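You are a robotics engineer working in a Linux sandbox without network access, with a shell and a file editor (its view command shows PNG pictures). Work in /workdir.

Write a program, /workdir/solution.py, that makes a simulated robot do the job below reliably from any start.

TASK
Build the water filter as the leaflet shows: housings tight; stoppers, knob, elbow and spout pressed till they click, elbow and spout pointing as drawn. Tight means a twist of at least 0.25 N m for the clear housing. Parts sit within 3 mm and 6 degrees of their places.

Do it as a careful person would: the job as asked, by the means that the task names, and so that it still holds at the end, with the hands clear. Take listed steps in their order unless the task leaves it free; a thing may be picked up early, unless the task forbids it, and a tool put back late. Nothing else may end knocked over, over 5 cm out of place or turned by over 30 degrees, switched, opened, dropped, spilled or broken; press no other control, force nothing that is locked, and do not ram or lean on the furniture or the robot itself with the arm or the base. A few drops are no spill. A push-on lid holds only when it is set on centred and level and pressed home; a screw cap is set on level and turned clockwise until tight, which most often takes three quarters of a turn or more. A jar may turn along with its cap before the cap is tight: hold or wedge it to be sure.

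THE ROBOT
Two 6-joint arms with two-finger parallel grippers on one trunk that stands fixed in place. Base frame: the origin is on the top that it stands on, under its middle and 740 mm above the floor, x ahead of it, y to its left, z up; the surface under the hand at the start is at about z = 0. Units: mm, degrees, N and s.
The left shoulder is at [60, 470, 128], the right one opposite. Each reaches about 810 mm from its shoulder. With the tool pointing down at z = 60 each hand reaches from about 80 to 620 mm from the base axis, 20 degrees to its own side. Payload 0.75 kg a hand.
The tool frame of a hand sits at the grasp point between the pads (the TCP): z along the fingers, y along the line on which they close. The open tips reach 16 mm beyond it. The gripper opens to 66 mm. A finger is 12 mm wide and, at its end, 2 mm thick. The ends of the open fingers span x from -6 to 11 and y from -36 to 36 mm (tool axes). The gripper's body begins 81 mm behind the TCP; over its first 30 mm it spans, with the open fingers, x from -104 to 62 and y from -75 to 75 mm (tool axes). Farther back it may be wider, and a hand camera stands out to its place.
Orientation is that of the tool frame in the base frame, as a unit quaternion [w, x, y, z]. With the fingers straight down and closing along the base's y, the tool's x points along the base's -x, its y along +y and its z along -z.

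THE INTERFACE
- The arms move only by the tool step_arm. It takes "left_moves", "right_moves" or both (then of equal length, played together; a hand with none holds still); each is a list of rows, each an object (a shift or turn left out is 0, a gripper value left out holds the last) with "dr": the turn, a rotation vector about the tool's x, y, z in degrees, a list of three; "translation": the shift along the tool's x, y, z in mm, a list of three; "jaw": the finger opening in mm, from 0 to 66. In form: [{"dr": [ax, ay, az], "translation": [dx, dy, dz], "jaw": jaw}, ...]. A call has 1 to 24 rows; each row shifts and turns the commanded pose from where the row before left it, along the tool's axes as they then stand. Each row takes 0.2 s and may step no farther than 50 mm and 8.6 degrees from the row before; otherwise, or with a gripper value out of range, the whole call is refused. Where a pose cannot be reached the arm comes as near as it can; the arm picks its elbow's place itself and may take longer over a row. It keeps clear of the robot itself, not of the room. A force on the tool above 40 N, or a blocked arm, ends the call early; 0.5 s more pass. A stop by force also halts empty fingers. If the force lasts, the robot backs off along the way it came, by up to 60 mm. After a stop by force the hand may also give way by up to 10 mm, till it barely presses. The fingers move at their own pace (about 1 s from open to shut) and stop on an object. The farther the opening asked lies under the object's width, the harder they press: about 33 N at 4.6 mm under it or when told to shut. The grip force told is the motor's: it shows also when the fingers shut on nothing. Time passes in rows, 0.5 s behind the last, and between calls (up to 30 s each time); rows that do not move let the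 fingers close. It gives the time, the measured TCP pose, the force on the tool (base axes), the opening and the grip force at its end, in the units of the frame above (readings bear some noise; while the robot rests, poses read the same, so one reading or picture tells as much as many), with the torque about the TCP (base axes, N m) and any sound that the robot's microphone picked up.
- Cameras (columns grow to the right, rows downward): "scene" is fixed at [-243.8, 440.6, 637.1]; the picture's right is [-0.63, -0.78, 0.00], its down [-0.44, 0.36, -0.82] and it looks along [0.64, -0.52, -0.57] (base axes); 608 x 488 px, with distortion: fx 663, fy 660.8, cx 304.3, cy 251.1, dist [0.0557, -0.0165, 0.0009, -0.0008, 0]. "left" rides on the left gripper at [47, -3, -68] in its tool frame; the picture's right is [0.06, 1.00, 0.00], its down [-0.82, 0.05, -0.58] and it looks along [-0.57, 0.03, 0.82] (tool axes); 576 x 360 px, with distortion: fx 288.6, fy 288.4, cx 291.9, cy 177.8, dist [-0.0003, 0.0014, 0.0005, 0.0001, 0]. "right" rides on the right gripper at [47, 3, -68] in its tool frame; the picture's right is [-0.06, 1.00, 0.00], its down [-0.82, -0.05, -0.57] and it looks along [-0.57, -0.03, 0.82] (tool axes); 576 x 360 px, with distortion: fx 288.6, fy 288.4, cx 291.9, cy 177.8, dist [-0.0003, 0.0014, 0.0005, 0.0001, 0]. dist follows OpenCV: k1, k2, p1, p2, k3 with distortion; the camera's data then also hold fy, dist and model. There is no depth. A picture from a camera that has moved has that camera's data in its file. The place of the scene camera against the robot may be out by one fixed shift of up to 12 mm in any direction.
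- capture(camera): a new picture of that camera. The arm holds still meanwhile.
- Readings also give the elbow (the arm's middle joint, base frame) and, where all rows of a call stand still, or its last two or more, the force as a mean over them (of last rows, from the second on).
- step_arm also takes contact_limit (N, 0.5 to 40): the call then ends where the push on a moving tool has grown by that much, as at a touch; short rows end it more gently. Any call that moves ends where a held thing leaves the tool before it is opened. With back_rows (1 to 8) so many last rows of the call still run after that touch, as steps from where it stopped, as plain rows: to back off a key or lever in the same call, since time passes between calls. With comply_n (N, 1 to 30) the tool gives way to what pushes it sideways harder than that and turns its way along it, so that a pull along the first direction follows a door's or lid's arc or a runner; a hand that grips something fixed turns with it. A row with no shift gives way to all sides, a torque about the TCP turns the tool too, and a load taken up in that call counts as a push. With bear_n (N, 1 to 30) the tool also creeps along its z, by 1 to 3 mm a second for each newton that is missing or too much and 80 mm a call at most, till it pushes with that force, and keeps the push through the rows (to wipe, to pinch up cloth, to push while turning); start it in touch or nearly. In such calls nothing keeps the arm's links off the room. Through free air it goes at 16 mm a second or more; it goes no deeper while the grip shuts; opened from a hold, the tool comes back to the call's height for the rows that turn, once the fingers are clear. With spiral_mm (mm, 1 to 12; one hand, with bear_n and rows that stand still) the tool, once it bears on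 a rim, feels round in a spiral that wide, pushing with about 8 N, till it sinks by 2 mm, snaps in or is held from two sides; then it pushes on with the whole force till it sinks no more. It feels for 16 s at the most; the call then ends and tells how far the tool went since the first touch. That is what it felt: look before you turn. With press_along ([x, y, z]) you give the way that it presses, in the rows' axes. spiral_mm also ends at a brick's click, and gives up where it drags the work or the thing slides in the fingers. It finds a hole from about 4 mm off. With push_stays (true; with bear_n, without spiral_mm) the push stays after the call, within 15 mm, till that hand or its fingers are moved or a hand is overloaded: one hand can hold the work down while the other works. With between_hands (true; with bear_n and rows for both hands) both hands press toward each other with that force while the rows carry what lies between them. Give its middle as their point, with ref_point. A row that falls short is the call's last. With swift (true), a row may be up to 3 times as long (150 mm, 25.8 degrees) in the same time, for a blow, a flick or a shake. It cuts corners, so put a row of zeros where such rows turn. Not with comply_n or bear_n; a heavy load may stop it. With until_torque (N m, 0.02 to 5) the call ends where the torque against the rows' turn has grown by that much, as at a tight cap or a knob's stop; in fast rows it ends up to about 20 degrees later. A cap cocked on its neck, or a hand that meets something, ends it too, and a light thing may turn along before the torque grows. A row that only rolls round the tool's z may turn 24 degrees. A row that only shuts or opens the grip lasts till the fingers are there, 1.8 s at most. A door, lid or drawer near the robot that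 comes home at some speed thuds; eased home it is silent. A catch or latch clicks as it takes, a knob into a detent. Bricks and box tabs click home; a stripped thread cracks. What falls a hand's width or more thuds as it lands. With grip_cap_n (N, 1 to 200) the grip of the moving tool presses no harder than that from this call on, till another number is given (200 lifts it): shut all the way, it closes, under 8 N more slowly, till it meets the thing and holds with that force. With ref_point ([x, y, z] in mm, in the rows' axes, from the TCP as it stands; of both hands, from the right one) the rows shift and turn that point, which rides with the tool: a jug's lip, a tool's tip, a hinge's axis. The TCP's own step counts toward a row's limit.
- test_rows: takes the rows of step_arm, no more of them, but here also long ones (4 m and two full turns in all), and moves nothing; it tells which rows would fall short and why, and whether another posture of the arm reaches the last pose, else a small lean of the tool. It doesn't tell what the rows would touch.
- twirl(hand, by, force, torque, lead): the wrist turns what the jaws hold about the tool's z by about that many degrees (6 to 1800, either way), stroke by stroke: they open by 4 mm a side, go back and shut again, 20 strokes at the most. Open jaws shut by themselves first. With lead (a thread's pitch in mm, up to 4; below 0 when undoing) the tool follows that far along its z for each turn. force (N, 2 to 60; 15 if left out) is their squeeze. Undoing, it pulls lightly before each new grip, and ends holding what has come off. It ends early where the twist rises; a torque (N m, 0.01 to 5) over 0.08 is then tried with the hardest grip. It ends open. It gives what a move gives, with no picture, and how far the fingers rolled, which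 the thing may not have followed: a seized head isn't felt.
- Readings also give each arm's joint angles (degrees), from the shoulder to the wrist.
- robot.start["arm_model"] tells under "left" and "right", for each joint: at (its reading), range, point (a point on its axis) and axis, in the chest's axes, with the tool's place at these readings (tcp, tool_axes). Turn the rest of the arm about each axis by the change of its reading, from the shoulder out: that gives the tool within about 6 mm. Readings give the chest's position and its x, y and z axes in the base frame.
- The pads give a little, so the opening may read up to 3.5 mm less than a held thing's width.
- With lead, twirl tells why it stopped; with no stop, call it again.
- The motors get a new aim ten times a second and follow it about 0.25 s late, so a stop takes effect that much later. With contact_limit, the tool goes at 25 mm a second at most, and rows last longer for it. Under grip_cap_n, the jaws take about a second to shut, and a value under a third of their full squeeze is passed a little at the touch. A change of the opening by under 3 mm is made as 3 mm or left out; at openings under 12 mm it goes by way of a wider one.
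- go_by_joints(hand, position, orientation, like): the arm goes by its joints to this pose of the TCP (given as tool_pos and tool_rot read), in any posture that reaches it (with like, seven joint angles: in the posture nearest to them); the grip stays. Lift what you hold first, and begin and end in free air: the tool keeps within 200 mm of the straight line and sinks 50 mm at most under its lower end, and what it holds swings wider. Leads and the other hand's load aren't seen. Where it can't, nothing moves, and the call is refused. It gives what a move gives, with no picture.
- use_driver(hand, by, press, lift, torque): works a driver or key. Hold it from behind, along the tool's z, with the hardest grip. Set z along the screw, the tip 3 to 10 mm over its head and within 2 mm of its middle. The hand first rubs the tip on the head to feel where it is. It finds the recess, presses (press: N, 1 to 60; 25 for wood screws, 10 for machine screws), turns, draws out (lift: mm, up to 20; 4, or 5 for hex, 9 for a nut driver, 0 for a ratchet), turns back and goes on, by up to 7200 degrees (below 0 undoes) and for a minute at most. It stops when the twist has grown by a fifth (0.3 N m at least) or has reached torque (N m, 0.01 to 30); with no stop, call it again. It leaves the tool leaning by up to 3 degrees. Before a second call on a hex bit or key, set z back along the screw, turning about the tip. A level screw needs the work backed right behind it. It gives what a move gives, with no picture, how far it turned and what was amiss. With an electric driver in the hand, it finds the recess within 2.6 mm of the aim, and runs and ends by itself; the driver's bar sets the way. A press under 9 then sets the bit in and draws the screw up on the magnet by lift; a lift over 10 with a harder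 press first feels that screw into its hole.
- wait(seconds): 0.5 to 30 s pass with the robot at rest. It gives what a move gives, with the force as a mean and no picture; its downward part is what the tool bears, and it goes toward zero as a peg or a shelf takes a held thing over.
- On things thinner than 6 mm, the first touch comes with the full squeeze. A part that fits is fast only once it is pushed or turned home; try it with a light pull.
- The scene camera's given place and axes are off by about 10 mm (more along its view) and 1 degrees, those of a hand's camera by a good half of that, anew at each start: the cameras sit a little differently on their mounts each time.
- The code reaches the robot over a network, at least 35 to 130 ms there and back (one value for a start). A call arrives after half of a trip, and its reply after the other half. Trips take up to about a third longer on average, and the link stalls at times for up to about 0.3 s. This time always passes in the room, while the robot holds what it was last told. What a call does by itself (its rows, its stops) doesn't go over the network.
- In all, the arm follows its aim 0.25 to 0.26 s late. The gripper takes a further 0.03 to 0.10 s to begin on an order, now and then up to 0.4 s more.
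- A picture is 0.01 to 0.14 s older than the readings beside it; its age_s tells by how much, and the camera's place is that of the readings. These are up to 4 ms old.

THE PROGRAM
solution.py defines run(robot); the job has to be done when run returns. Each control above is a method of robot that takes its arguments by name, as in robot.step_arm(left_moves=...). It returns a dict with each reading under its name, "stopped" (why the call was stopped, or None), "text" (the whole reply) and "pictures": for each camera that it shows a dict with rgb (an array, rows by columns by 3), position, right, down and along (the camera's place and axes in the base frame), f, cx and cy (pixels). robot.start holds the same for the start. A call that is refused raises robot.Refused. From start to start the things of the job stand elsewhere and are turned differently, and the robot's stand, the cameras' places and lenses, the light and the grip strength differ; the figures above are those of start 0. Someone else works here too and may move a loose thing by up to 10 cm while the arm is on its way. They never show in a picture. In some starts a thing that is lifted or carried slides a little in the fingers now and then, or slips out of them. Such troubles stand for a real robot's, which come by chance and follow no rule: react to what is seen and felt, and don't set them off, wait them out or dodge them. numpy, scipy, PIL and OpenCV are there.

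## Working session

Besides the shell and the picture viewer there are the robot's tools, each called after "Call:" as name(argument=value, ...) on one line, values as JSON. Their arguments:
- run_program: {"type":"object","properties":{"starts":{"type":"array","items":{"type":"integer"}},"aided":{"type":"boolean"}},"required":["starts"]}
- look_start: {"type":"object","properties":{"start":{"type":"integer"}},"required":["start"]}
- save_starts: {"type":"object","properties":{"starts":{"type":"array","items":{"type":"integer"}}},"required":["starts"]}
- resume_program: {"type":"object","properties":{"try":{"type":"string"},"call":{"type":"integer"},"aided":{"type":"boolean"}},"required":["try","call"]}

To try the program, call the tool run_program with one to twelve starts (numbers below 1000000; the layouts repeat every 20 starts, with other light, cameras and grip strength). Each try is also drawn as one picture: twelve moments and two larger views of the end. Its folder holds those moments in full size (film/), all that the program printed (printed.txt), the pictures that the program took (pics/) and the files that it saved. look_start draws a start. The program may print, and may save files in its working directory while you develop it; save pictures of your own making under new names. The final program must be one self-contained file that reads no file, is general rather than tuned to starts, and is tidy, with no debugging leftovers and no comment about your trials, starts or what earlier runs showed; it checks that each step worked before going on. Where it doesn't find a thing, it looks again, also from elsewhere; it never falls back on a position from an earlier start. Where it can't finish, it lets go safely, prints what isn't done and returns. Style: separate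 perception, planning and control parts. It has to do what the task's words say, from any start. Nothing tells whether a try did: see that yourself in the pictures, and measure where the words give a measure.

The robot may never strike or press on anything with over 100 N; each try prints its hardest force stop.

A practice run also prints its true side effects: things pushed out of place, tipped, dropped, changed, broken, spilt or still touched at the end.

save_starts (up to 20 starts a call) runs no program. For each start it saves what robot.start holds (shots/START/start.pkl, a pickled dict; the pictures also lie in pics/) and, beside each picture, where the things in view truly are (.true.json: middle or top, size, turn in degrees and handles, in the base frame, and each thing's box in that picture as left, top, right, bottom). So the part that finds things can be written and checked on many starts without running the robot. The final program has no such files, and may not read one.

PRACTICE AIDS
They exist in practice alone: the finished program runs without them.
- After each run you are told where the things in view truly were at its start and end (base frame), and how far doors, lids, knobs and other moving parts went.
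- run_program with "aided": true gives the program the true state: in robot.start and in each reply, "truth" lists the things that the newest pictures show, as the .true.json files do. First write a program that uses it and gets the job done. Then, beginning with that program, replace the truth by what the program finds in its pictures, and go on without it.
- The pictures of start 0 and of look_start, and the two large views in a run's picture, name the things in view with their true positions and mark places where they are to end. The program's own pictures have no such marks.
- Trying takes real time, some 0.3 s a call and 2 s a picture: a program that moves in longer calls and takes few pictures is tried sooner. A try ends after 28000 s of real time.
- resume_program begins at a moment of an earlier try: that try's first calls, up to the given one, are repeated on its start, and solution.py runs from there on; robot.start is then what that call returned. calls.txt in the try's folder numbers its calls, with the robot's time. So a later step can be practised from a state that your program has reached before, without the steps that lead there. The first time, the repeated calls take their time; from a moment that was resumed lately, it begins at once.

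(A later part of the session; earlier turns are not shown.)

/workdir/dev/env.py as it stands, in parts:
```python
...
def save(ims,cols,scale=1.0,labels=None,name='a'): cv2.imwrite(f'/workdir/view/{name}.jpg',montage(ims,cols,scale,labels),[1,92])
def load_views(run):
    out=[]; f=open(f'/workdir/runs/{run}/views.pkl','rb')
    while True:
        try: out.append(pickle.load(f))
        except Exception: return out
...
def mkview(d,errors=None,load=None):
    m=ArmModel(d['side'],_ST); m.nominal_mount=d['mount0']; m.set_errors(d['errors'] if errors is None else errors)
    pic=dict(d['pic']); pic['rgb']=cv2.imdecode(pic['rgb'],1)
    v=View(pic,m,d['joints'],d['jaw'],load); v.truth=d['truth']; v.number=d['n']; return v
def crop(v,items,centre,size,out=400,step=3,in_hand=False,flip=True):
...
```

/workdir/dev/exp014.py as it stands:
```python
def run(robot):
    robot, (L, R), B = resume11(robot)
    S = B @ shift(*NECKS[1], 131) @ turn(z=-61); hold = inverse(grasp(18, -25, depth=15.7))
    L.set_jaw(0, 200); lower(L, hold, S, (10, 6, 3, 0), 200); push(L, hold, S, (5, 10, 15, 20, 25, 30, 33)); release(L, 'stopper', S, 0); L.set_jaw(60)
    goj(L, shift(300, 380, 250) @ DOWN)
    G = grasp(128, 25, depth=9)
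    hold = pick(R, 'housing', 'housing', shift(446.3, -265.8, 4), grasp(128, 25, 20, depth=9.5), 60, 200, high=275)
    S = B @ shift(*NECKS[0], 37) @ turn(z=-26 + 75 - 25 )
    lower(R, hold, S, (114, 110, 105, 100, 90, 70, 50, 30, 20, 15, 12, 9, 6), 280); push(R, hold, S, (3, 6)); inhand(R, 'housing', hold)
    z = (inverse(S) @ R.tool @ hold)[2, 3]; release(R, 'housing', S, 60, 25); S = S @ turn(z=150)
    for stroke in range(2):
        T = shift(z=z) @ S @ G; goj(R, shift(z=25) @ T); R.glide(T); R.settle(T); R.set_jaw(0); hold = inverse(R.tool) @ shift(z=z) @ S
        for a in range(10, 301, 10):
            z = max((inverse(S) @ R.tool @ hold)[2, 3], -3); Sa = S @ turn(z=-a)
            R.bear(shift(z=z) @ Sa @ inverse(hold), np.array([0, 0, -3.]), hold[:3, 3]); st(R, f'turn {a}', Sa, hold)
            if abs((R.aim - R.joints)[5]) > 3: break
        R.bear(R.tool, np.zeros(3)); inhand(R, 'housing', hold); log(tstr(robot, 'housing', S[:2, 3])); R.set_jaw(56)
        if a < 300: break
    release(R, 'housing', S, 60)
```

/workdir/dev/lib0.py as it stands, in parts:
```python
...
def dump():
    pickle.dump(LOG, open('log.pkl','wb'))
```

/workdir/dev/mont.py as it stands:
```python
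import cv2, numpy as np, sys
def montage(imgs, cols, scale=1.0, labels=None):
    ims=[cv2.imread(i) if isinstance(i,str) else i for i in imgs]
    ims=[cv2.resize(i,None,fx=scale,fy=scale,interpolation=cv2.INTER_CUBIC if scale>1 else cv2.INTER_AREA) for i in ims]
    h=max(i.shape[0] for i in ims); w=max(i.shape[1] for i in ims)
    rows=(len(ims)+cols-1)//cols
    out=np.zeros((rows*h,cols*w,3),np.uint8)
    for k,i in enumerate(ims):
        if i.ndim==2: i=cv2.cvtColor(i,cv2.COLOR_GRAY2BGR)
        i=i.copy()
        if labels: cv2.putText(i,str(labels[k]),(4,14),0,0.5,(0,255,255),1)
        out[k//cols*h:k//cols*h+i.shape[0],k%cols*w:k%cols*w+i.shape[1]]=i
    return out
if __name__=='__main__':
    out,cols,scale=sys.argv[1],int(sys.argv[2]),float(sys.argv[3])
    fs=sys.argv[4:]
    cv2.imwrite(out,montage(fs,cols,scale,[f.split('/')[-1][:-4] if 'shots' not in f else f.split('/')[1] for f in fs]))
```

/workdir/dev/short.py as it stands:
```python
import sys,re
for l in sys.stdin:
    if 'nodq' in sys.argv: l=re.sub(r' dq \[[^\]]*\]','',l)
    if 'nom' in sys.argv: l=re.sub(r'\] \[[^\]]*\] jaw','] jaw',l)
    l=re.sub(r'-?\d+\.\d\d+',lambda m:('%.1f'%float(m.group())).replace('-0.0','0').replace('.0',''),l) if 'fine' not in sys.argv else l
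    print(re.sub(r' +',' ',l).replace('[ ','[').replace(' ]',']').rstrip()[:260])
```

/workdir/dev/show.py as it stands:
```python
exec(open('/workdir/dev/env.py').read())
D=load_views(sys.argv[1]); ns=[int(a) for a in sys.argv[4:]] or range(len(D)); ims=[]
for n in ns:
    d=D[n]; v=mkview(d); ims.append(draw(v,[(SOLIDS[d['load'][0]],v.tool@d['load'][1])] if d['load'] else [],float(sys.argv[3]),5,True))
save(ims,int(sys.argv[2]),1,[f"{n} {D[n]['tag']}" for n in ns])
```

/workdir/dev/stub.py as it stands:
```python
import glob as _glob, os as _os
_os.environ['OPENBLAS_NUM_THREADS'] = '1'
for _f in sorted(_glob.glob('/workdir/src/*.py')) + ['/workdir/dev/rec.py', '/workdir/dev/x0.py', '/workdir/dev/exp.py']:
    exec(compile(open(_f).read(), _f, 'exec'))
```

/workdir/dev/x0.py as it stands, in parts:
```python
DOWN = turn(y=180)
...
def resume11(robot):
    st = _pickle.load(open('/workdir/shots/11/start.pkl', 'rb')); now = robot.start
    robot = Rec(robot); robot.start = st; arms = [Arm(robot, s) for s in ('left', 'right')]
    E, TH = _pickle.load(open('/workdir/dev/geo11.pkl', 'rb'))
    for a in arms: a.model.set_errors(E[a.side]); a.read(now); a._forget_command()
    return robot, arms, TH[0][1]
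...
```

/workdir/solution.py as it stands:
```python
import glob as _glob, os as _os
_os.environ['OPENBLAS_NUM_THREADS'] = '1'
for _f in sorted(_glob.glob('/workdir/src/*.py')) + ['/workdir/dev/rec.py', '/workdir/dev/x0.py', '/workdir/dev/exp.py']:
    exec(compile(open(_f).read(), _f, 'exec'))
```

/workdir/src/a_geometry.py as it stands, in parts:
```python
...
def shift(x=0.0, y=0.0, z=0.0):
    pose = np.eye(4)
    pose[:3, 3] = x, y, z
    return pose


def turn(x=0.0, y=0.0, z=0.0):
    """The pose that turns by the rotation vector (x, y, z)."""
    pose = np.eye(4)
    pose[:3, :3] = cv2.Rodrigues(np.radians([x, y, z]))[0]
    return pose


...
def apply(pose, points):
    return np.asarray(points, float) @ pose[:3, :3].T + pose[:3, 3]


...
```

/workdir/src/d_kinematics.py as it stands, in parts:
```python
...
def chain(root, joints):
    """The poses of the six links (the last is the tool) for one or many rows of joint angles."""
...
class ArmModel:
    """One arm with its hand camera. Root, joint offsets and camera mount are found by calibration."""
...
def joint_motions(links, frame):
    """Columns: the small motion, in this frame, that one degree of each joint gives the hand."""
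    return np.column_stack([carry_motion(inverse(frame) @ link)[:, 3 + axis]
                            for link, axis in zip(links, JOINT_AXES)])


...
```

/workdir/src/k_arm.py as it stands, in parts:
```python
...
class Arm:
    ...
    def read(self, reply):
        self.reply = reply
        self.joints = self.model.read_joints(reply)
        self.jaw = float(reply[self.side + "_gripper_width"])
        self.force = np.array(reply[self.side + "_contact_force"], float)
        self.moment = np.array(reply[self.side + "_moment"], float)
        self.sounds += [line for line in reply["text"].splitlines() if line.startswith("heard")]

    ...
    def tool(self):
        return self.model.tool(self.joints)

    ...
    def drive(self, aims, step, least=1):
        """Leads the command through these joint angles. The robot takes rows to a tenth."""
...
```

Call:
resume_program(try="009_start11", call=29, aided=true)

```text
start 11: the program ran to its end; ended at 275 s after 174 calls; force stops 0; side effects: none; picture: runs/017_start11/film.png
truly, at the start (base frame, mm): filter base middle [293.0, 7.0, 33.0], turned 26.0 degrees; seal ring middle [266.0, 374.0, 14.0], turned -90.0 degrees; sediment cartridge middle [443.0, 206.0, 49.0], turned -90.0 degrees; seal ring middle [266.0, 290.0, 14.0], turned -90.0 degrees; carbon cartridge middle [443.0, 374.0, 49.0], turned -90.0 degrees; seal ring middle [266.0, 206.0, 14.0], turned -90.0 degrees; ceramic cartridge middle [443.0, 290.0, 49.0], turned -90.0 degrees; drip catcher middle [263.0, -390.0, 14.0], turned -90.0 degrees; green stopper middle [363.0, 374.0, 13.0], turned -90.0 degrees; clear housing middle [446.0, -266.0, 72.0], turned -90.0 degrees; green stopper middle [334.0, 327.0,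 13.0], turned 64.0 degrees; clear housing middle [446.0, -350.0, 72.0], turned -90.0 degrees; green stopper middle [331.0, 231.0, 13.0], turned -13.0 degrees; clear housing middle [446.0, -434.0, 72.0], turned -90.0 degrees; inlet elbow middle [353.0, -245.0, 12.0], turned 6.0 degrees; valve knob middle [298.0, -312.0, 13.0], turned 121.0 degrees
truly, at the end (base frame, mm): filter base middle [292.0, 4.0, 33.0], turned 25.0 degrees; seal ring middle [266.0, 374.0, 14.0], turned -90.0 degrees; sediment cartridge middle [69.0, 339.0, 17.0], turned -77.0 degrees; seal ring middle [192.0, -6.0, 35.0], turned -20.0 degrees; carbon cartridge middle [443.0, 374.0, 49.0], turned -90.0 degrees; seal ring middle [266.0, 206.0, 14.0], turned -90.0 degrees; ceramic cartridge middle [443.0, 290.0, 49.0], turned -90.0 degrees; green stopper middle [363.0, 374.0, 13.0], turned -90.0 degrees; clear housing middle [446.0, -266.0, 72.0], turned -90.0 degrees; green stopper middle [334.0, 327.0, 13.0], turned 64.0 degrees; clear housing middle [191.0, -6.0, 114.0], turned 145.0 degrees; green stopper middle [191.0, 93.0, 9.0], turned -72.0 degrees; clear housing middle [446.0, -434.0, 72.0], turned -90.0 degrees; inlet elbow middle [353.0, -245.0, 12.0], turned 6.0 degrees; valve knob middle [264.0, -58.0, 46.0], turned -44.0 degrees; spout middle [360.0, -394.0, 80.0], turned -90.0 degrees
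```

```bash
cd /workdir && python3 dev/short.py nodq nom < runs/017_start11/log.txt | cut -c1-170
```

```text
[4] gate ring left -10 0 0.9 377 [0.2 0 0 -0.7 -0.2 0.]
[11] at miss [-0.3 -0.2 -0.6 0.1 -0.1 0.1] f [0.1 0. 1.] jaw 66.0 0.0
[12] shut miss [-0.6 0.2 -0.6 0.1 -0.2 0.2] f [0.2 -0.2 2.4] jaw 51.3 15.5
[16] inhand 1 0.8 473 [0 0 -0.2 0.3 0.4 0]
[16] socket 0.8 519 [0.1 0.5 0 0.2 0.1 0.2]
[20] down 39.0 miss [-0.9 -0.8 40.4 -0.4 0.3 0.1] f [1.8 -5.4 2.6] jaw 51.0 15.7
[21] down 35.0 miss [-0.3 -0.3 37.7 -0.3 0.2 -0.2] f [0.5 0.2 3.2] jaw 51.0 15.9
[22] down 31.0 miss [-0.8 -0.8 32.9 -0.3 0.1 -0.1] f [0.1 -1.1 4.2] jaw 51.0 16.0
[23] down 27.0 miss [0.3 1.3 24.9 0.4 -0.4 -0.2] f [-2.7 8.9 -0.6] jaw 51.0 15.9
[24] down 12.0 miss [-0.6 -0.2 13.6 0 -0.1 -0.1] f [0.6 -1.8 5.1] jaw 51.0 16.7
[25] down 8.0 miss [-0.6 -0.2 9. 0 -0.1 0] f [-0.6 0. 3.2] jaw 51.0 16.4
[26] down 7.0 miss [-1 -0.7 7.8 -0.2 0.2 0] f [0.8 -1.9 2.3] jaw 51.0 15.7
[28] open miss [-1.2 -0.8 7 -0.3 0.3 -0.1] f [-0.6 -1.1 3.3] jaw 64.0 0.2
[30] PLACED 2 0.8 [-0.7 -0.9 -0.8 -0.5 0.1 -0.] seal ring [193.0, -4.0, 35.0] yaw -19.0 tilt 0 seat [192 -2.7 32.5]
[35] gate white cartridge left 0 3 0.6 449 [0.5 0.3 -0.4 0.2 0.3 -0.]
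[40] at miss [-0.2 0 1.3 -0.2 0.1 0] f [5.7 -4.7 -4.7] jaw 45.1 0.1
[41] shut miss [-0.2 0 1.3 -0.2 0.1 0] f [4.9 -3.3 -0.4] jaw 32.8 33.2
[47] inhand 4 0.4 599 [-10.8 -0.6 -2.3 -0.2 7.3 0]
[47] socket 0.8 218 [-0.2 -0.1 0.6 -0.1 0.1 -0.1]
[49] down 19.0 miss [-0.2 0.7 19.1 0 -0.2 0] f [-1.6 6.5 -0.4] jaw 32.6 33.4
[50] down 15.0 miss [-0.6 0.8 15.7 -0.1 -0.1 0.1] f [4.2 -17.3 3.6] jaw 32.6 32.8
[51] down 11.0 miss [-1.6 1.2 15.5 0.2 0.3 0.1] f [3.7 -14.5 6.4] jaw 32.6 32.5
[51] BLOCKED
[52] push 3 miss [-0.9 1.1 15.5 0.5 0.4 -0.3] f [3. -13.9 8.9] jaw 32.3 32.7
[54] open miss [0 0.1 14 0.4 0.3 -0.4] f [1.1 -7.9 3.] jaw 45.3 0.0
[56] PLACED 5 0.2 [-4.7 0.8 2.1 -2 -14.1 0] sediment cartridge [98.0, 213.0, 17.0] yaw -77.0 tilt 90 seat [191.9 -2.8 49.5]
[61] gate stopper left 0 6 0.9 82 [0.1 0.1 0.1 -0.3 0.3 -0.]
[65] at miss [0.8 -0.2 -0.6 0 0 -0.2] f [0.1 -1.1 4.3] jaw 35.4 0.0
[66] shut miss [1.1 0.1 0.7 0.1 -0.1 -0.1] f [2.8 -2.5 5.6] jaw 22.2 32.7
[70] inhand 7 0.9 58 [-0.1 0 -0.8 0.1 1.3 -0.]
[70] socket 0.8 377 [-0.6 -0.9 0.4 -0.1 0.3 -0.1]
[74] down 7.0 miss [0 0.1 7.7 0.1 0.1 0.1] f [3.5 -17. 3.3] jaw 22.2 33.3
[75] down 3.0 miss [-0.1 -0.3 2.9 0 -0.2 0] f [3.8 -17.7 2.3] jaw 22.2 33.3
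[76] down 0.0 miss [0.2 -0.5 1.8 -0.2 -0.3 0.] f [-0.3 2.1 -0.2] jaw 22.2 32.8
[77] push 4 miss [-0.5 -0.2 -1.2 0 0.1 0.] f [-1.6 4.8 0.1] jaw 22.2 33.0
[78] push 8 miss [-2.5 0.7 -7.4 0.4 0.9 0] f [0.7 -1.8 4.] jaw 22.2 33.1
[79] push 12 miss [-3.7 1.4 -12.8 0.6 1.4 0] f [1. -0.6 4.3] jaw 22.2 33.0
[80] push 16 miss [-4.8 1.9 -17.9 0.8 2 0] f [0. -1.7 3.6] jaw 22.2 33.7
[81] push 20 miss [-6.1 2.3 -22.9 1.1 2.6 0] f [1.3 -2.6 3.6] jaw 22.2 33.0
[82] push 25 miss [-7.8 3.1 -28.9 1.5 3.4 0] f [-0.8 4.5 0.4] jaw 22.2 33.0
[83] push 30 miss [-9.1 4.6 -33.9 1.8 4.1 -0.1] f [-0.8 1.3 2.4] jaw 22.2 33.0
[85] open miss [-10 4.9 -35.5 1.9 4.3 -0.1] f [1.4 -5.9 2.9] jaw 35.2 0.1
[87] PLACED 8 0.2 [-0.8 2 0.4 -0.3 -0.1 0.] green stopper [191.0, 93.0, 9.0] yaw -72.0 tilt 44 seat [192.4 -3.1 131.5]
[92] gate housing right -10 9 0.7 432 [-1.3 -0.6 -0.9 -0.6 0.8 -0.]
[98] at miss [0.1 0.4 0.2 0 -0.1 0.1] f [-4.4 -1. 0.2] jaw 60.9 0.1
[99] shut miss [0.8 0.6 0.5 -0.2 0.2 -0.1] f [-0.8 -0.5 3.5] jaw 49.7 32.5
[104] inhand 10 0.7 582 [2.5 0.2 0.6 0.3 -1.4 -0.1]
[104] socket 0.9 254 [-0.2 1.6 -0.1 0.3 0 0.1]
[108] down 107.0 miss [-0.3 -0.7 107.3 -0.1 -0.1 0.1] f [6.1 16.7 6.3] jaw 49.7 32.8
[109] down 103.0 miss [-0.5 -0.5 102 -0.2 -0.1 0.2] f [6.4 18.1 5.3] jaw 49.7 32.6
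[110] down 99.0 miss [-0.7 -0.5 98.2 0.1 0.1 0] f [7.2 16.1 5.9] jaw 49.7 33.1
[111] down 95.0 miss [-1.2 0.1 94.7 0.1 0.2 -0.1] f [4.1 7.6 4.7] jaw 49.7 32.9
[112] down 80.0 miss [-0.2 -0.9 78.4 -0.3 -0.1 0.1] f [7.5 15.9 5.2] jaw 49.7 32.8
[113] down 65.0 miss [0 -0.9 64.3 -0. 0 -0.1] f [6.2 14.9 4.7] jaw 49.7 33.1
[114] down 50.0 miss [0.5 0.2 53.2 0.1 -0.1 -0.1] f [3. 7.4 3.] jaw 49.7 32.6
[114] BLOCKED
[115] push 3 miss [1.4 -2.1 48.5 -0.5 -0.4 0] f [-4.2 -10.1 -4.1] jaw 49.7 32.8
[117] open miss [0.5 -2.4 47.4 -0.6 -0.2 0] f [-0.2 -2.5 0.7] jaw 60.7 0.0
[119] PLACED 11 0.7 [2.7 -0.7 -2.6 -0.2 -0.9 -0.] clear housing [192.0, -4.0, 114.0] yaw 145.0 tilt 0 seat [191.3 -1.8 46.3]
[123] gate drip catcher right -10 12 0.1 272 [6.4 -6.7 -0.1 1.2 1.1 8]
[126] at miss [-0.3 0.3 0.6 0 -0.1 -0.2] f [1.1 1.4 3.4] jaw 57.9 0.1
[127] shut miss [0.6 0.5 1 -0.1 -0.1 -0.1] f [-2.4 -0.7 1.5] jaw 0.0 24.1
[132] inhand 13 0.0 0 [0. 0. 0. 0. 0. 0.]
[132] socket 0.8 269 [-0.4 0.1 0.5 -0.2 0 0]
[136] down 11.0 miss [-0.8 -2.7 13 -0.2 0.1 0.3] f [4. 4.6 1.3] jaw 0.0 23.9
[137] down 7.0 miss [-0.6 -2.1 8.3 -0.2 0.2 0.3] f [0.3 0.5 3.5] jaw 0.0 23.9
[138] down 3.0 miss [-1.3 0.2 3.4 0.2 0.2 -0.1] f [0.1 -0.4 4.3] jaw 0.0 24.1
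[139] down 0.0 miss [0.2 0.3 -0.5 0.2 -0.1 -0.1] f [0.7 0.5 3.3] jaw 0.0 24.3
[140] push 3 miss [2.3 0.6 -4.1 0.1 -0.5 0.3] f [0.1 -0.1 4.6] jaw 0.0 23.8
[142] open miss [6 -8 -5.1 -0.1 -0.3 1.7] f [-1.2 1.9 3.3] jaw 57.6 0.1
[144] PLACED 14 1 [-0.7 1.7 -13.4 6.1 0.6 -0.2] drip catcher [339.0, -370.0, 14.0] yaw -91.0 tilt 0 seat [338.4 -20.6 35.7]
[147] gate knob right -10 15 0.9 110 [0.4 0.2 -0.1 0.1 -0.7 0.]
[149] at miss [0.6 -0.8 -1.3 -0.1 0.2 0.3] f [1.7 -0.1 4.5] jaw 41.4 0.1
[150] shut miss [0.4 0.1 0 -0.1 0.1 0.5] f [2.1 2. 3.5] jaw 28.8 33.3
[154] inhand 16 0.8 123 [2.5 -0.2 -1.9 -0.2 -7.2 0.1]
[154] socket 0.7 283 [-2.3 0.7 -1.7 -0.3 -0.3 0.5]
[161] down 15.0 miss [-0.3 0.4 16.1 0.2 0 0.4] f [-0.7 -0.4 4.2] jaw 28.8 33.1
[162] down 11.0 miss [-1.1 0.1 11.2 -0.2 0.1 0.1] f [-0.6 -2.7 5.6] jaw 28.8 32.7
[163] down 7.0 miss [-2.2 0.4 10.5 0 0.5 -0.1] f [0.5 1.2 11.] jaw 29.0 33.6
[163] BLOCKED
[164] push 4 miss [-2.2 0.4 10.5 0.2 0.4 0.1] f [2.9 4. 8.9] jaw 28.8 33.0
[165] push 8 miss [-1.6 0 10.4 0.3 0.2 0.2] f [2.6 5.7 13.6] jaw 28.8 32.9
[166] push 12 miss [-1.5 -0.1 10.4 0.3 0.1 0.4] f [3.4 5.5 14.5] jaw 28.8 32.9
[167] push 16 miss [-1.4 -0.1 10.3 0.6 0 0.8] f [3.3 6.8 16.9] jaw 28.8 33.0
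[168] push 20 miss [3.9 0.8 3.4 0. -1.1 0.1] f [4.3 10.1 8.9] jaw 29.3 32.9
[169] push 25 miss [4.9 -0.4 -3.8 -0.1 -1.2 0.2] f [2.9 6. 15.7] jaw 28.6 33.1
[170] << step_arm {} stopped: None | heard: snap
[170] push 30 miss [5.2 -0.1 -6.5 0.1 -1.1 0.1] f [3.5 7.5 26.5] jaw 28.6 32.8
[172] open miss [6 0.5 -7. 0.2 -1.4 0.2] f [0.7 0.8 3.6] jaw 41.8 0.2
[174] PLACED 17 1 [1.7 0.4 1.5 -0.5 0.8 -0.] valve knob [264.0, -58.0, 46.0] yaw -44.0 tilt 0 seat [262.6 -56.2 34.8]
[174] Traceback (most recent call last):
 File "/workdir/dev/exp.py", line 63, in run
 try: step(k)
 ~~~~^^^
 File "/workdir/dev/exp.py", line 57, in step
 m = P.next_move([t for t in W.all(kind) if not t.mounted], S); arm = use(m.side); take(W, arm, m)
 File "/workdir/src/i_planner.py", line 170, in next_move
 raise Failure(f"no grasp brings the {best.thing.kind.name} to its seat")
<run_path>.Failure: no grasp brings the elbow to its seat
```

View /workdir/runs/017_start11/film.png

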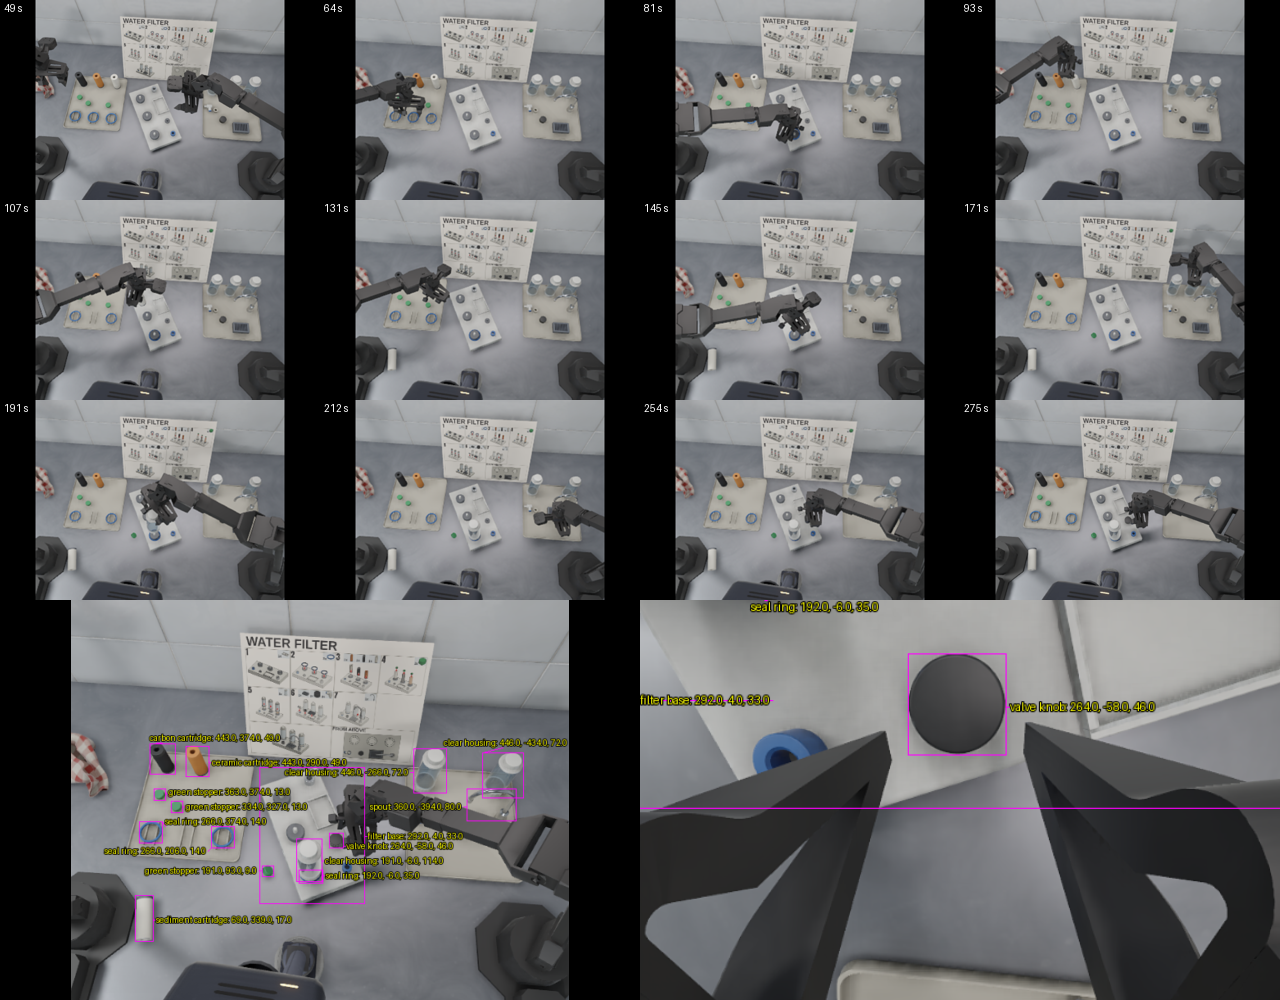

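```bash
cd /workdir && cat >> dev/env.py <<'E'
KINDS={k.name:k for k in list(globals().values()) if isinstance(k,Kind)}
E
sed -i "s/SOLIDS\[d\['load'\]\[0\]\]/KINDS[d['load'][0]].solids/" dev/show.py && python3 dev/show.py 017_start11 3 0.9 1 3 4 7 9 10 15 16 11
```

```text
(no output)
```

View /workdir/view/a.jpg

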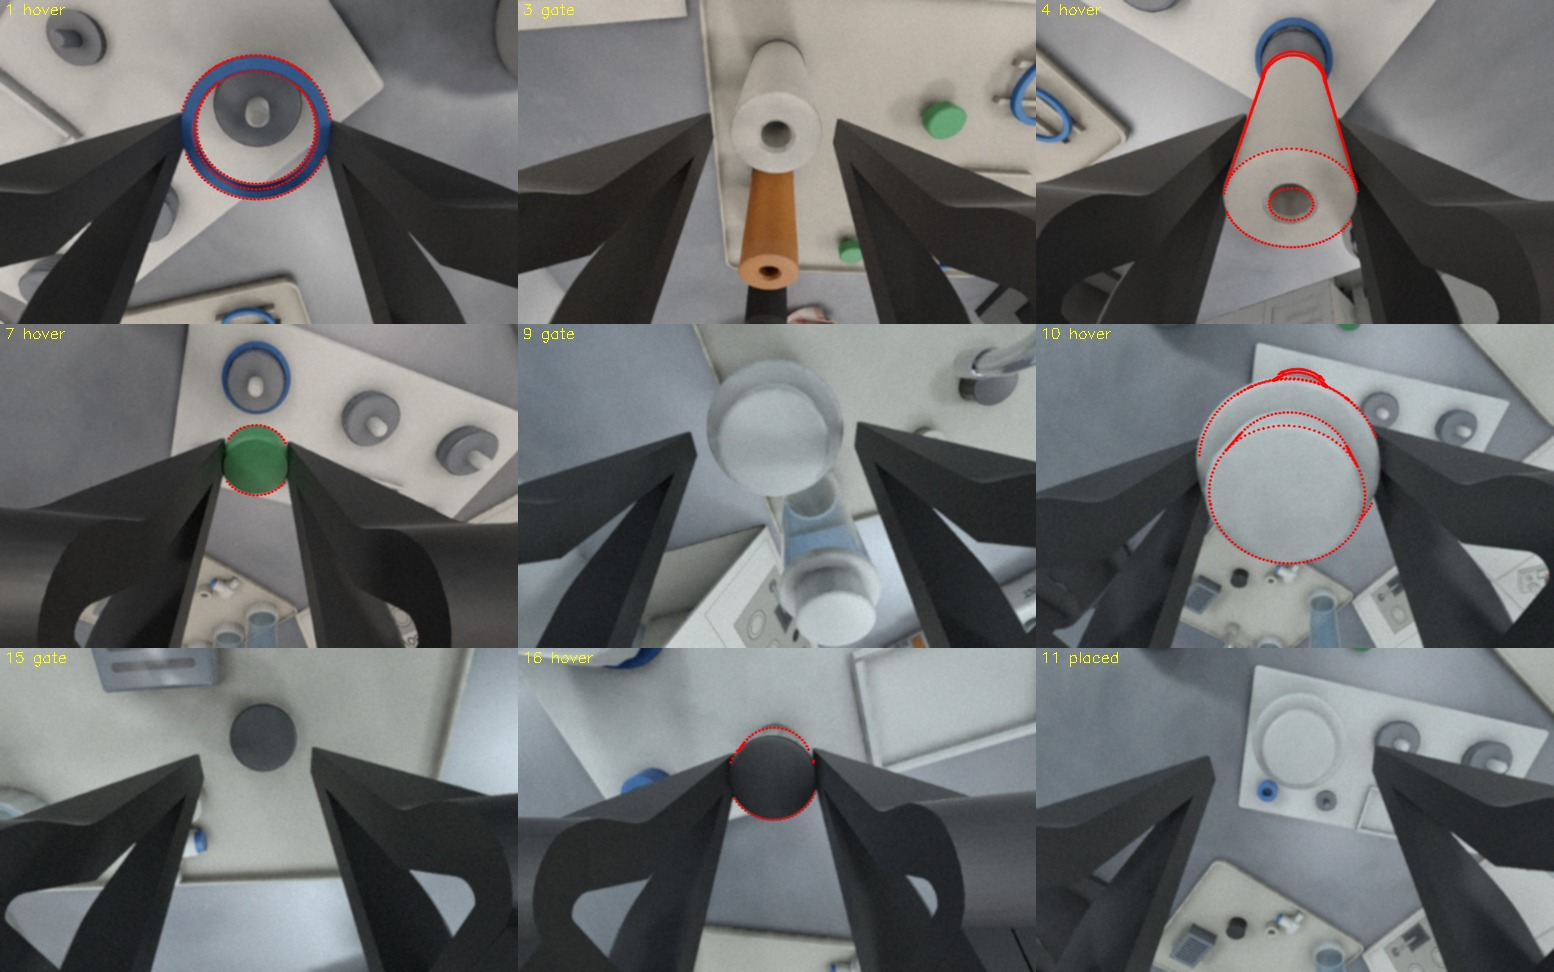

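```bash
cd /workdir && cat > /tmp/t.py <<'E'
exec(open('dev/env.py').read())
D=load_views('009_start11'); E,TH=pickle.load(open('dev/geo11.pkl','rb')); K=TH[13][1]
ims=[]
def g(im): return (255*(im/255.)**.6).astype(np.uint8)
for n in (35,36,27): ims.append(g(crop(mkview(D[n],E['right']),[(KNOB.solids,K)],K[:3,3]+(0,0,9),50,380,9)))
D=load_views('017_start11')
v=mkview(D[15]); ims.append(g(crop(v,[(KNOB.solids,K)],K[:3,3]+(0,0,9),50,380,9)))
v=mkview(D[16]); P=v.tool@D[16]['load'][1]; ims.append(g(crop(v,[(KNOB.solids,P)],apply(P,(0,0,9)),50,380,9,True)))
v=mkview(D[4]); P=v.tool@D[4]['load'][1]; ims.append(crop(v,[(SEDIMENT.solids,P)],apply(P,(0,0,89)),45,380,9,True))
v=mkview(D[3]); P=TH[5][1]; ims.append(crop(v,[(SEDIMENT.solids,P)],apply(P,(0,0,89)),45,380,9,True))
v=mkview(D[17]); P=TH[0][1]; ims.append(crop(v,[],apply(P,(*INLET,44)),45,380,9,True))
save(ims,4)
E
python3 /tmp/t.py; grep -E "down" runs/017_start11/log.txt | sed -E 's/ f \[.*//; s/ +/ /g' | head -24
```

```text
[20] down 39.0 miss [-0.95 -0.77 40.43 -0.38 0.29 0.14] dq [ 0.31 0.04 -0.78 -0.42 0.37 0.64]
[21] down 35.0 miss [-0.34 -0.32 37.68 -0.35 0.19 -0.18] dq [ 0.39 0.75 -0.77 -0.67 0.21 0.49]
[22] down 31.0 miss [-0.79 -0.75 32.94 -0.31 0.13 -0.12] dq [ 0.43 0.61 -0.53 -0.77 0.1 0.5 ]
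[23] down 27.0 miss [ 0.28 1.26 24.95 0.39 -0.43 -0.22] dq [ 0.46 0.21 -0.51 -0.52 -0.26 0.35]
[24] down 12.0 miss [-0.55 -0.17 13.6 -0.04 -0.05 -0.08] dq [ 0.47 0.43 -0.26 -0.63 -0.38 0.45]
[25] down 8.0 miss [-0.63 -0.24 9. -0.02 -0.11 -0.03] dq [ 0.52 0.38 -0.22 -0.73 -0.37 0.56]
[26] down 7.0 miss [-0.98 -0.66 7.85 -0.17 0.17 -0.02] dq [ 0.5 0.28 -0.2 -0.7 -0.19 0.6 ]
[49] down 19.0 miss [-0.25 0.71 19.09 -0.04 -0.18 0.01] dq [ 0.54 0.14 -0.01 -0.43 -0.42 0.53]
[50] down 15.0 miss [-0.55 0.79 15.66 -0.05 -0.09 0.06] dq [ 0.56 -1.26 0.28 -0.41 -0.61 0.64]
[51] down 11.0 miss [-1.6 1.2 15.51 0.24 0.3 0.14] dq [ 0.55 -0.97 0.58 -0.42 -0.71 0.75]
[74] down 7.0 miss [-0.02 0.08 7.72 0.1 0.12 0.06] dq [ 0.34 -1.26 -0.02 -0.52 -0.72 0.29]
[75] down 3.0 miss [-0.05 -0.29 2.88 -0.01 -0.19 -0.03] dq [ 0.37 -1.05 -0.46 -0.5 -0.23 0.36]
[76] down 0.0 miss [ 0.25 -0.54 1.82 -0.2 -0.34 0. ] dq [ 0.45 0. -0.41 -0.53 -0.18 0.46]
[108] down 107.0 miss [ -0.3 -0.71 107.3 -0.13 -0.07 0.14] dq [-0.18 -1.44 0.37 1.01 -0.59 -0.41]
[109] down 103.0 miss [ -0.48 -0.51 101.95 -0.24 -0.08 0.23] dq [-0.17 -1.52 0.26 0.95 -0.48 -0.28]
[110] down 99.0 miss [-0.71 -0.46 98.16 0.08 0.14 -0.04] dq [-0.17 -1.07 -0.5 0.89 0.16 -0.29]
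[111] down 95.0 miss [-1.17 0.13 94.72 0.12 0.21 -0.09] dq [-0.14 -0.35 -0.4 0.77 0.18 -0.41]
[112] down 80.0 miss [-0.16 -0.92 78.44 -0.29 -0.12 0.05] dq [-0.13 -1.35 -0.25 0.8 -0.16 -0.36]
[113] down 65.0 miss [-0.01 -0.93 64.33 -0. 0.04 -0.11] dq [-0.08 -1.01 -0.72 0.7 0.19 -0.42]
[114] down 50.0 miss [ 0.46 0.22 53.21 0.08 -0.06 -0.09] dq [-0.02 -0.6 0.2 0.85 -0.59 -0.47]
[136] down 11.0 miss [-0.75 -2.71 12.97 -0.2 0.12 0.26] dq [ 0.25 -0.06 -0.4 0.62 -0.12 -0.41]
[137] down 7.0 miss [-0.59 -2.14 8.27 -0.23 0.2 0.3 ] dq [ 0.22 0.76 -0.58 0.49 0.17 -0.06]
[138] down 3.0 miss [-1.32 0.16 3.36 0.21 0.19 -0.1 ] dq [ 0.23 0.55 -0.33 0.92 -0.09 -0.54]
[139] down 0.0 miss [ 0.2 0.28 -0.48 0.21 -0.12 -0.14] dq [ 0.18 0.56 -0.47 0.98 -0.1 -0.88]
```

View /workdir/view/a.jpg

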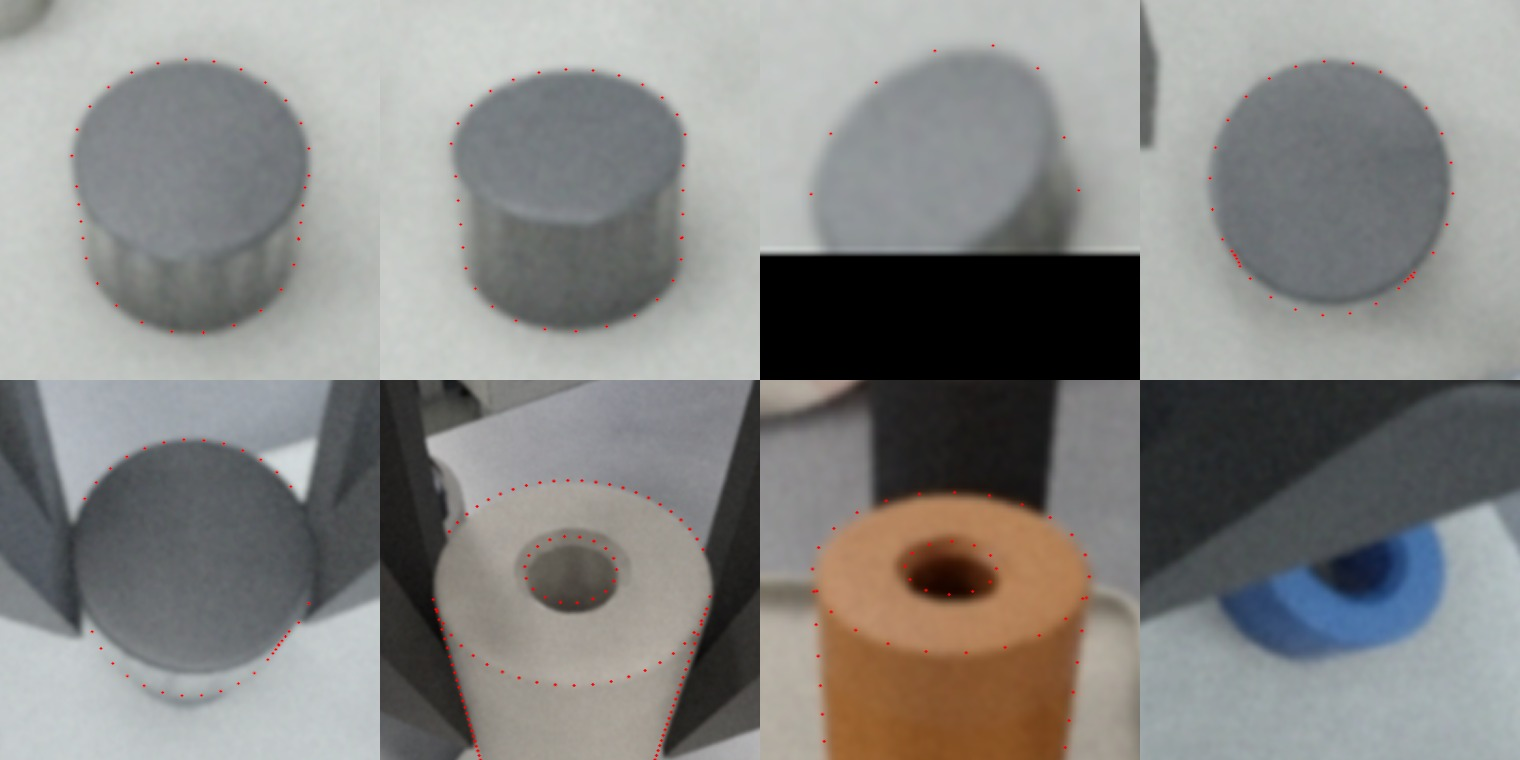

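```bash
cd /workdir && cat > /tmp/t.py <<'E'
exec(open('dev/env.py').read())
def load(r):
    o=[]; f=open(r,'rb')
    while True:
        try:o.append(pickle.load(f))
        except Exception: return o
X=[];Y=[]
for r in sorted(glob.glob('runs/01*/state.pkl')):
    S=load(r); print(r,len(S),sorted({s[0].split()[0] for s in S}))
    ep=[]
    for a,b in zip(S,S[1:]):
        ok=not b[0].startswith(('push','turn','eased','shut','open','lifted','at','over')) and np.abs(b[2]-a[2]).max()<4 and b[3][2]<7
        if ok: ep.append((b[2]-a[2],b[1]-b[2]))
        else:
            if len(ep)>=4: x,y=map(np.array,zip(*ep)); X.append(x); Y.append(y)
            ep=[]
ims=[]
for j in range(6):
    p=.2
    for it in range(30):
        ys=[y[:,j]-np.mean(y[:,j]-p*np.tanh(x[:,j]/.08)) for x,y in zip(X,Y)]; x=np.concatenate([x[:,j] for x in X]); y=np.concatenate(ys); t=np.tanh(x/.08); p=t@y/(t@t)
    print(j,p,np.std(y-p*t))
    im=np.full((400,500,3),255,np.uint8); cv2.line(im,(250,0),(250,400),(0,0,0)); 
    for k in(-1,-.5,0,.5,1): cv2.line(im,(0,int(200-k*180)),(500,int(200-k*180)),(180,180,180)); cv2.line(im,(int(250+k*200),0),(int(250+k*200),400),(180,180,180))
    for a,b in zip(x,y): cv2.circle(im,(int(250+np.clip(a,-1.2,1.2)*200),int(200-b*180)),2,(0,0,200),-1)
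    ims.append(im)
save(ims,3,1,[f'q{j+1}' for j in range(6)])
E
python3 /tmp/t.py
```

```text
runs/010_start11/state.pkl 111 ['at', 'down', 'eased', 'lifted', 'over', 'push', 'shut']
runs/011_start11/state.pkl 0 []
runs/012_start11/state.pkl 0 []
runs/013_start11/state.pkl 0 []
runs/014_start11/state.pkl 91 ['at', 'down', 'eased', 'lifted', 'over', 'push', 'shut', 'turn']
runs/015_start11/state.pkl 0 []
runs/016_start11/state.pkl 3 ['at', 'lifted', 'shut']
runs/017_start11/state.pkl 62 ['at', 'down', 'open', 'push', 'shut']Traceback (most recent call last):
  File "/tmp/t.py", line 21, in <module>
    ys=[y[:,j]-np.mean(y[:,j]-p*np.tanh(x[:,j]/.08)) for x,y in zip(X,Y)]; x=np.concatenate([x[:,j] for x in X]); y=np.concatenate(ys); t=np.tanh(x/.08); p=t@y/(t@t)
                                                                             ~~~~~~~~~~~~~~^^^^^^^^^^^^^^^^^^^^^
ValueError: need at least one array to concatenate
```

View /workdir/view/a.jpg

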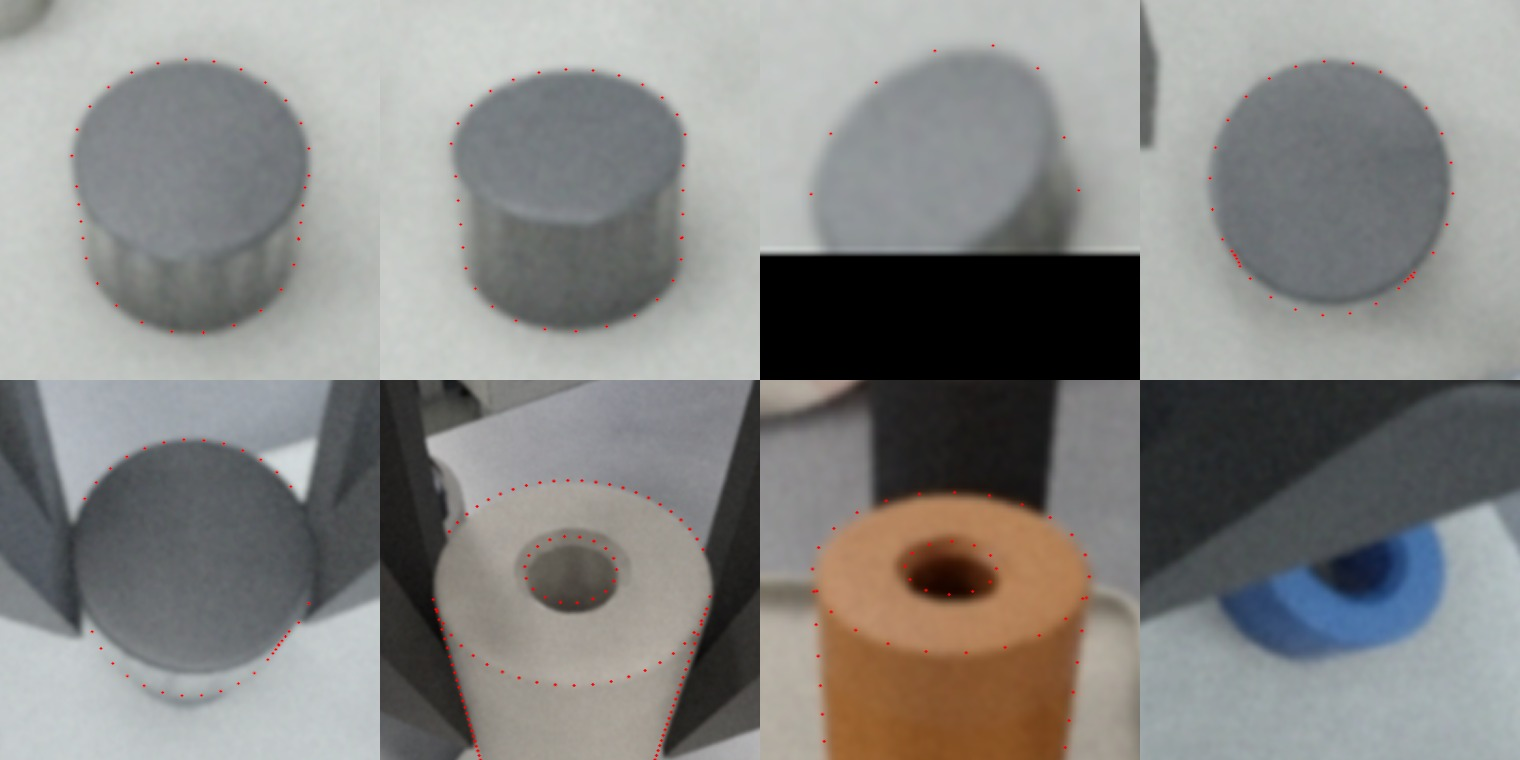

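```bash
cd /workdir && python3 - <<'E'
s=open('dev/exp.py').read()
open('dev/x2.py','w').write(s[:s.index('def run(robot)')])
open('dev/exp017.py','w').write(s[s.index('def run(robot)'):])
E
sed -i "s#'/workdir/dev/x0.py', #'/workdir/dev/x0.py', '/workdir/dev/x2.py', #" dev/stub.py && cp dev/stub.py solution.py
cat > dev/exp.py <<'E'
def run(robot):
    robot, (L, R), B = resume11(robot); W = world11(); rnd = np.random.default_rng(1); out = []
    for e, (arm, T) in enumerate([(L, shift(250, 300, 110) @ DOWN), (L, shift(200, -30, 130) @ DOWN), (R, shift(190, 200, 90) @ turn(z=80) @ turn(y=-35) @ DOWN)]):
        if e == 2: travel(W, L, PARK)
        travel(W, arm, T); u0 = arm.aim; d = np.zeros(6); v = np.zeros(6)
        for k in range(60):
            v = .5 * v + rnd.normal(size=6) * np.array([.12, .55, .3, .25, .25, .25]); d = .85 * d + v
            arm.drive([u0 + d], 20, 1 + (k >= 40)); out.append((e, arm.side, arm.aim, arm.joints, arm.force, arm.moment))
    _pickle.dump(out, open('id.pkl', 'wb'))
E
python3 dev/dry.py 11
```

```text
ok {'calls': 184, 'views': 0}
```

Call:
resume_program(try="009_start11", call=29, aided=true)

```text
start 11: the program ran to its end; ended at 227 s after 184 calls; force stops 0; side effects: none; picture: runs/018_start11/film.png
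truly, at the start (base frame, mm): filter base middle [293.0, 7.0, 33.0], turned 26.0 degrees; seal ring middle [266.0, 374.0, 14.0], turned -90.0 degrees; sediment cartridge middle [443.0, 206.0, 49.0], turned -90.0 degrees; seal ring middle [266.0, 290.0, 14.0], turned -90.0 degrees; carbon cartridge middle [443.0, 374.0, 49.0], turned -90.0 degrees; seal ring middle [266.0, 206.0, 14.0], turned -90.0 degrees; ceramic cartridge middle [443.0, 290.0, 49.0], turned -90.0 degrees; drip catcher middle [263.0, -390.0, 14.0], turned -90.0 degrees; green stopper middle [363.0, 374.0, 13.0], turned -90.0 degrees; clear housing middle [446.0, -266.0, 72.0], turned -90.0 degrees; green stopper middle [334.0, 327.0, 13.0], turned 64.0 degrees; clear housing middle [446.0, -350.0, 72.0], turned -90.0 degrees; green stopper middle [331.0, 231.0, 13.0], turned -13.0 degrees; clear housing middle [446.0, -434.0, 72.0], turned -90.0 degrees; inlet elbow middle [353.0, -245.0, 12.0], turned 6.0 degrees; valve knob middle [298.0, -312.0, 13.0], turned 121.0 degrees
truly, at the end (base frame, mm): filter base middle [293.0, 7.0, 33.0], turned 26.0 degrees; seal ring middle [266.0, 374.0, 14.0], turned -90.0 degrees; sediment cartridge middle [443.0, 206.0, 49.0], turned -90.0 degrees; seal ring middle [266.0, 290.0, 14.0], turned -90.0 degrees; carbon cartridge middle [443.0, 374.0, 49.0], turned -90.0 degrees; seal ring middle [266.0, 206.0, 14.0], turned -90.0 degrees; ceramic cartridge middle [443.0, 290.0, 49.0], turned -90.0 degrees; drip catcher middle [263.0, -390.0, 14.0], turned -90.0 degrees; green stopper middle [363.0, 374.0, 13.0], turned -90.0 degrees; clear housing middle [446.0, -266.0, 72.0], turned -90.0 degrees; green stopper middle [334.0, 327.0, 13.0], turned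 64.0 degrees; clear housing middle [446.0, -350.0, 72.0], turned -90.0 degrees; green stopper middle [331.0, 231.0, 13.0], turned -13.0 degrees; clear housing middle [446.0, -434.0, 72.0], turned -90.0 degrees; inlet elbow middle [353.0, -245.0, 12.0], turned 6.0 degrees; valve knob middle [298.0, -312.0, 13.0], turned 121.0 degrees
```

```bash
cd /workdir && cat > /tmp/t.py <<'E'
exec(open('dev/env.py').read())
O=pickle.load(open('runs/018_start11/id.pkl','rb')); ims=[np.full((330,500,3),255,np.uint8) for j in range(6)]
for e in range(3):
    S=[o for o in O if o[0]==e]; m=ArmModel(S[0][1],_ST); U=np.array([o[2] for o in S]); Q=np.array([o[3] for o in S]); TAU=[]
    for o in S:
        l=chain(m.nominal_root,o[3]); J=joint_motions(l,shift(*l[-1][:3,3])); TAU.append(np.degrees(J[:3]).T@o[4]/1000+J[3:].T@o[5])
    TAU=np.array(TAU); print(e,Q[0])
    for j in range(6):
        d=(U-Q)[:,j]; k,c=np.polyfit(TAU[:,j],d,1); r=d-k*TAU[:,j]-c
        x=U[1:,j]-Q[:-1,j]-c; y=np.diff(Q[:,j]); best=min((np.std(y-g*np.sign(x-s)*np.maximum(np.abs(x-s)-p,0)),p,g,s) for p in np.arange(0,1.5,.02) for g in np.arange(.7,1.6,.05) for s in np.arange(-.3,.3,.02))
        print(f'  q{j+1} K {-57.3/k:.0f} off {c:.2f} res {r.std():.3f}  model rms {best[0]:.3f} play {best[1]:.2f} gain {best[2]:.2f} centre {best[3]:.2f}')
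        im=ims[j]; sc=[400,100,200,200,200,200][j]; cv2.line(im,(250,0),(250,330),(0,0,0)); cv2.line(im,(0,165),(500,165),(0,0,0)); cv2.line(im,(85,330),(415,0),(190,190,190))
        for a,b in zip(x,y): cv2.circle(im,(int(250+a*sc),int(165-b*sc)),2,[(0,0,200),(0,150,0),(200,0,0)][e],-1)
save(ims,3,1,[f'q{j+1}' for j in range(6)])
E
python3 /tmp/t.py
```

```text
0 [-46.37 -14.81 130.63   6.03  63.23 -45.81]
  q1 K 370 off 0.21 res 0.162  model rms 0.100 play 0.12 gain 0.70 centre -0.04
  q2 K 188 off 0.70 res 0.372  model rms 0.110 play 0.38 gain 0.80 centre -0.14
  q3 K 295 off -0.52 res 0.168  model rms 0.089 play 0.44 gain 1.10 centre -0.04
  q4 K 101 off -0.04 res 0.157  model rms 0.117 play 0.14 gain 0.90 centre -0.08
  q5 K -532 off -0.41 res 0.211  model rms 0.148 play 0.08 gain 0.70 centre -0.18
  q6 K 192 off 0.10 res 0.206  model rms 0.180 play 0.06 gain 0.85 centre 0.00
1 [-77.9   37.92  55.05   5.98  86.14 -76.89]
  q1 K 2190 off 0.36 res 0.102  model rms 0.056 play 0.14 gain 1.15 centre 0.00
  q2 K 499 off -0.34 res 0.674  model rms 0.116 play 0.80 gain 0.80 centre -0.18
  q3 K 2057 off -0.74 res 0.408  model rms 0.206 play 0.28 gain 0.70 centre -0.08
  q4 K 71 off -0.34 res 0.150  model rms 0.111 play 0.08 gain 0.70 centre 0.04
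  q5 K 3858 off -0.06 res 0.287  model rms 0.216 play 0.10 gain 0.70 centre -0.30
  q6 K 36 off 0.28 res 0.193  model rms 0.133 play 0.16 gain 0.95 centre -0.16
2 [77.11 49.55 46.69  5.42 49.91 -2.58]
  q1 K 882 off 0.18 res 0.130  model rms 0.057 play 0.12 gain 0.85 centre 0.04
  q2 K 239 off -0.41 res 0.651  model rms 0.148 play 0.86 gain 0.70 centre -0.16
  q3 K 520601 off -1.10 res 0.383  model rms 0.289 play 0.20 gain 0.70 centre -0.30
  q4 K 323 off 1.00 res 0.188  model rms 0.165 play 0.06 gain 0.90 centre 0.00
  q5 K 2066 off 0.16 res 0.270  model rms 0.270 play 0.04 gain 0.90 centre -0.16
  q6 K 35 off -0.36 res 0.215  model rms 0.193 play 0.12 gain 0.95 centre -0.14
```

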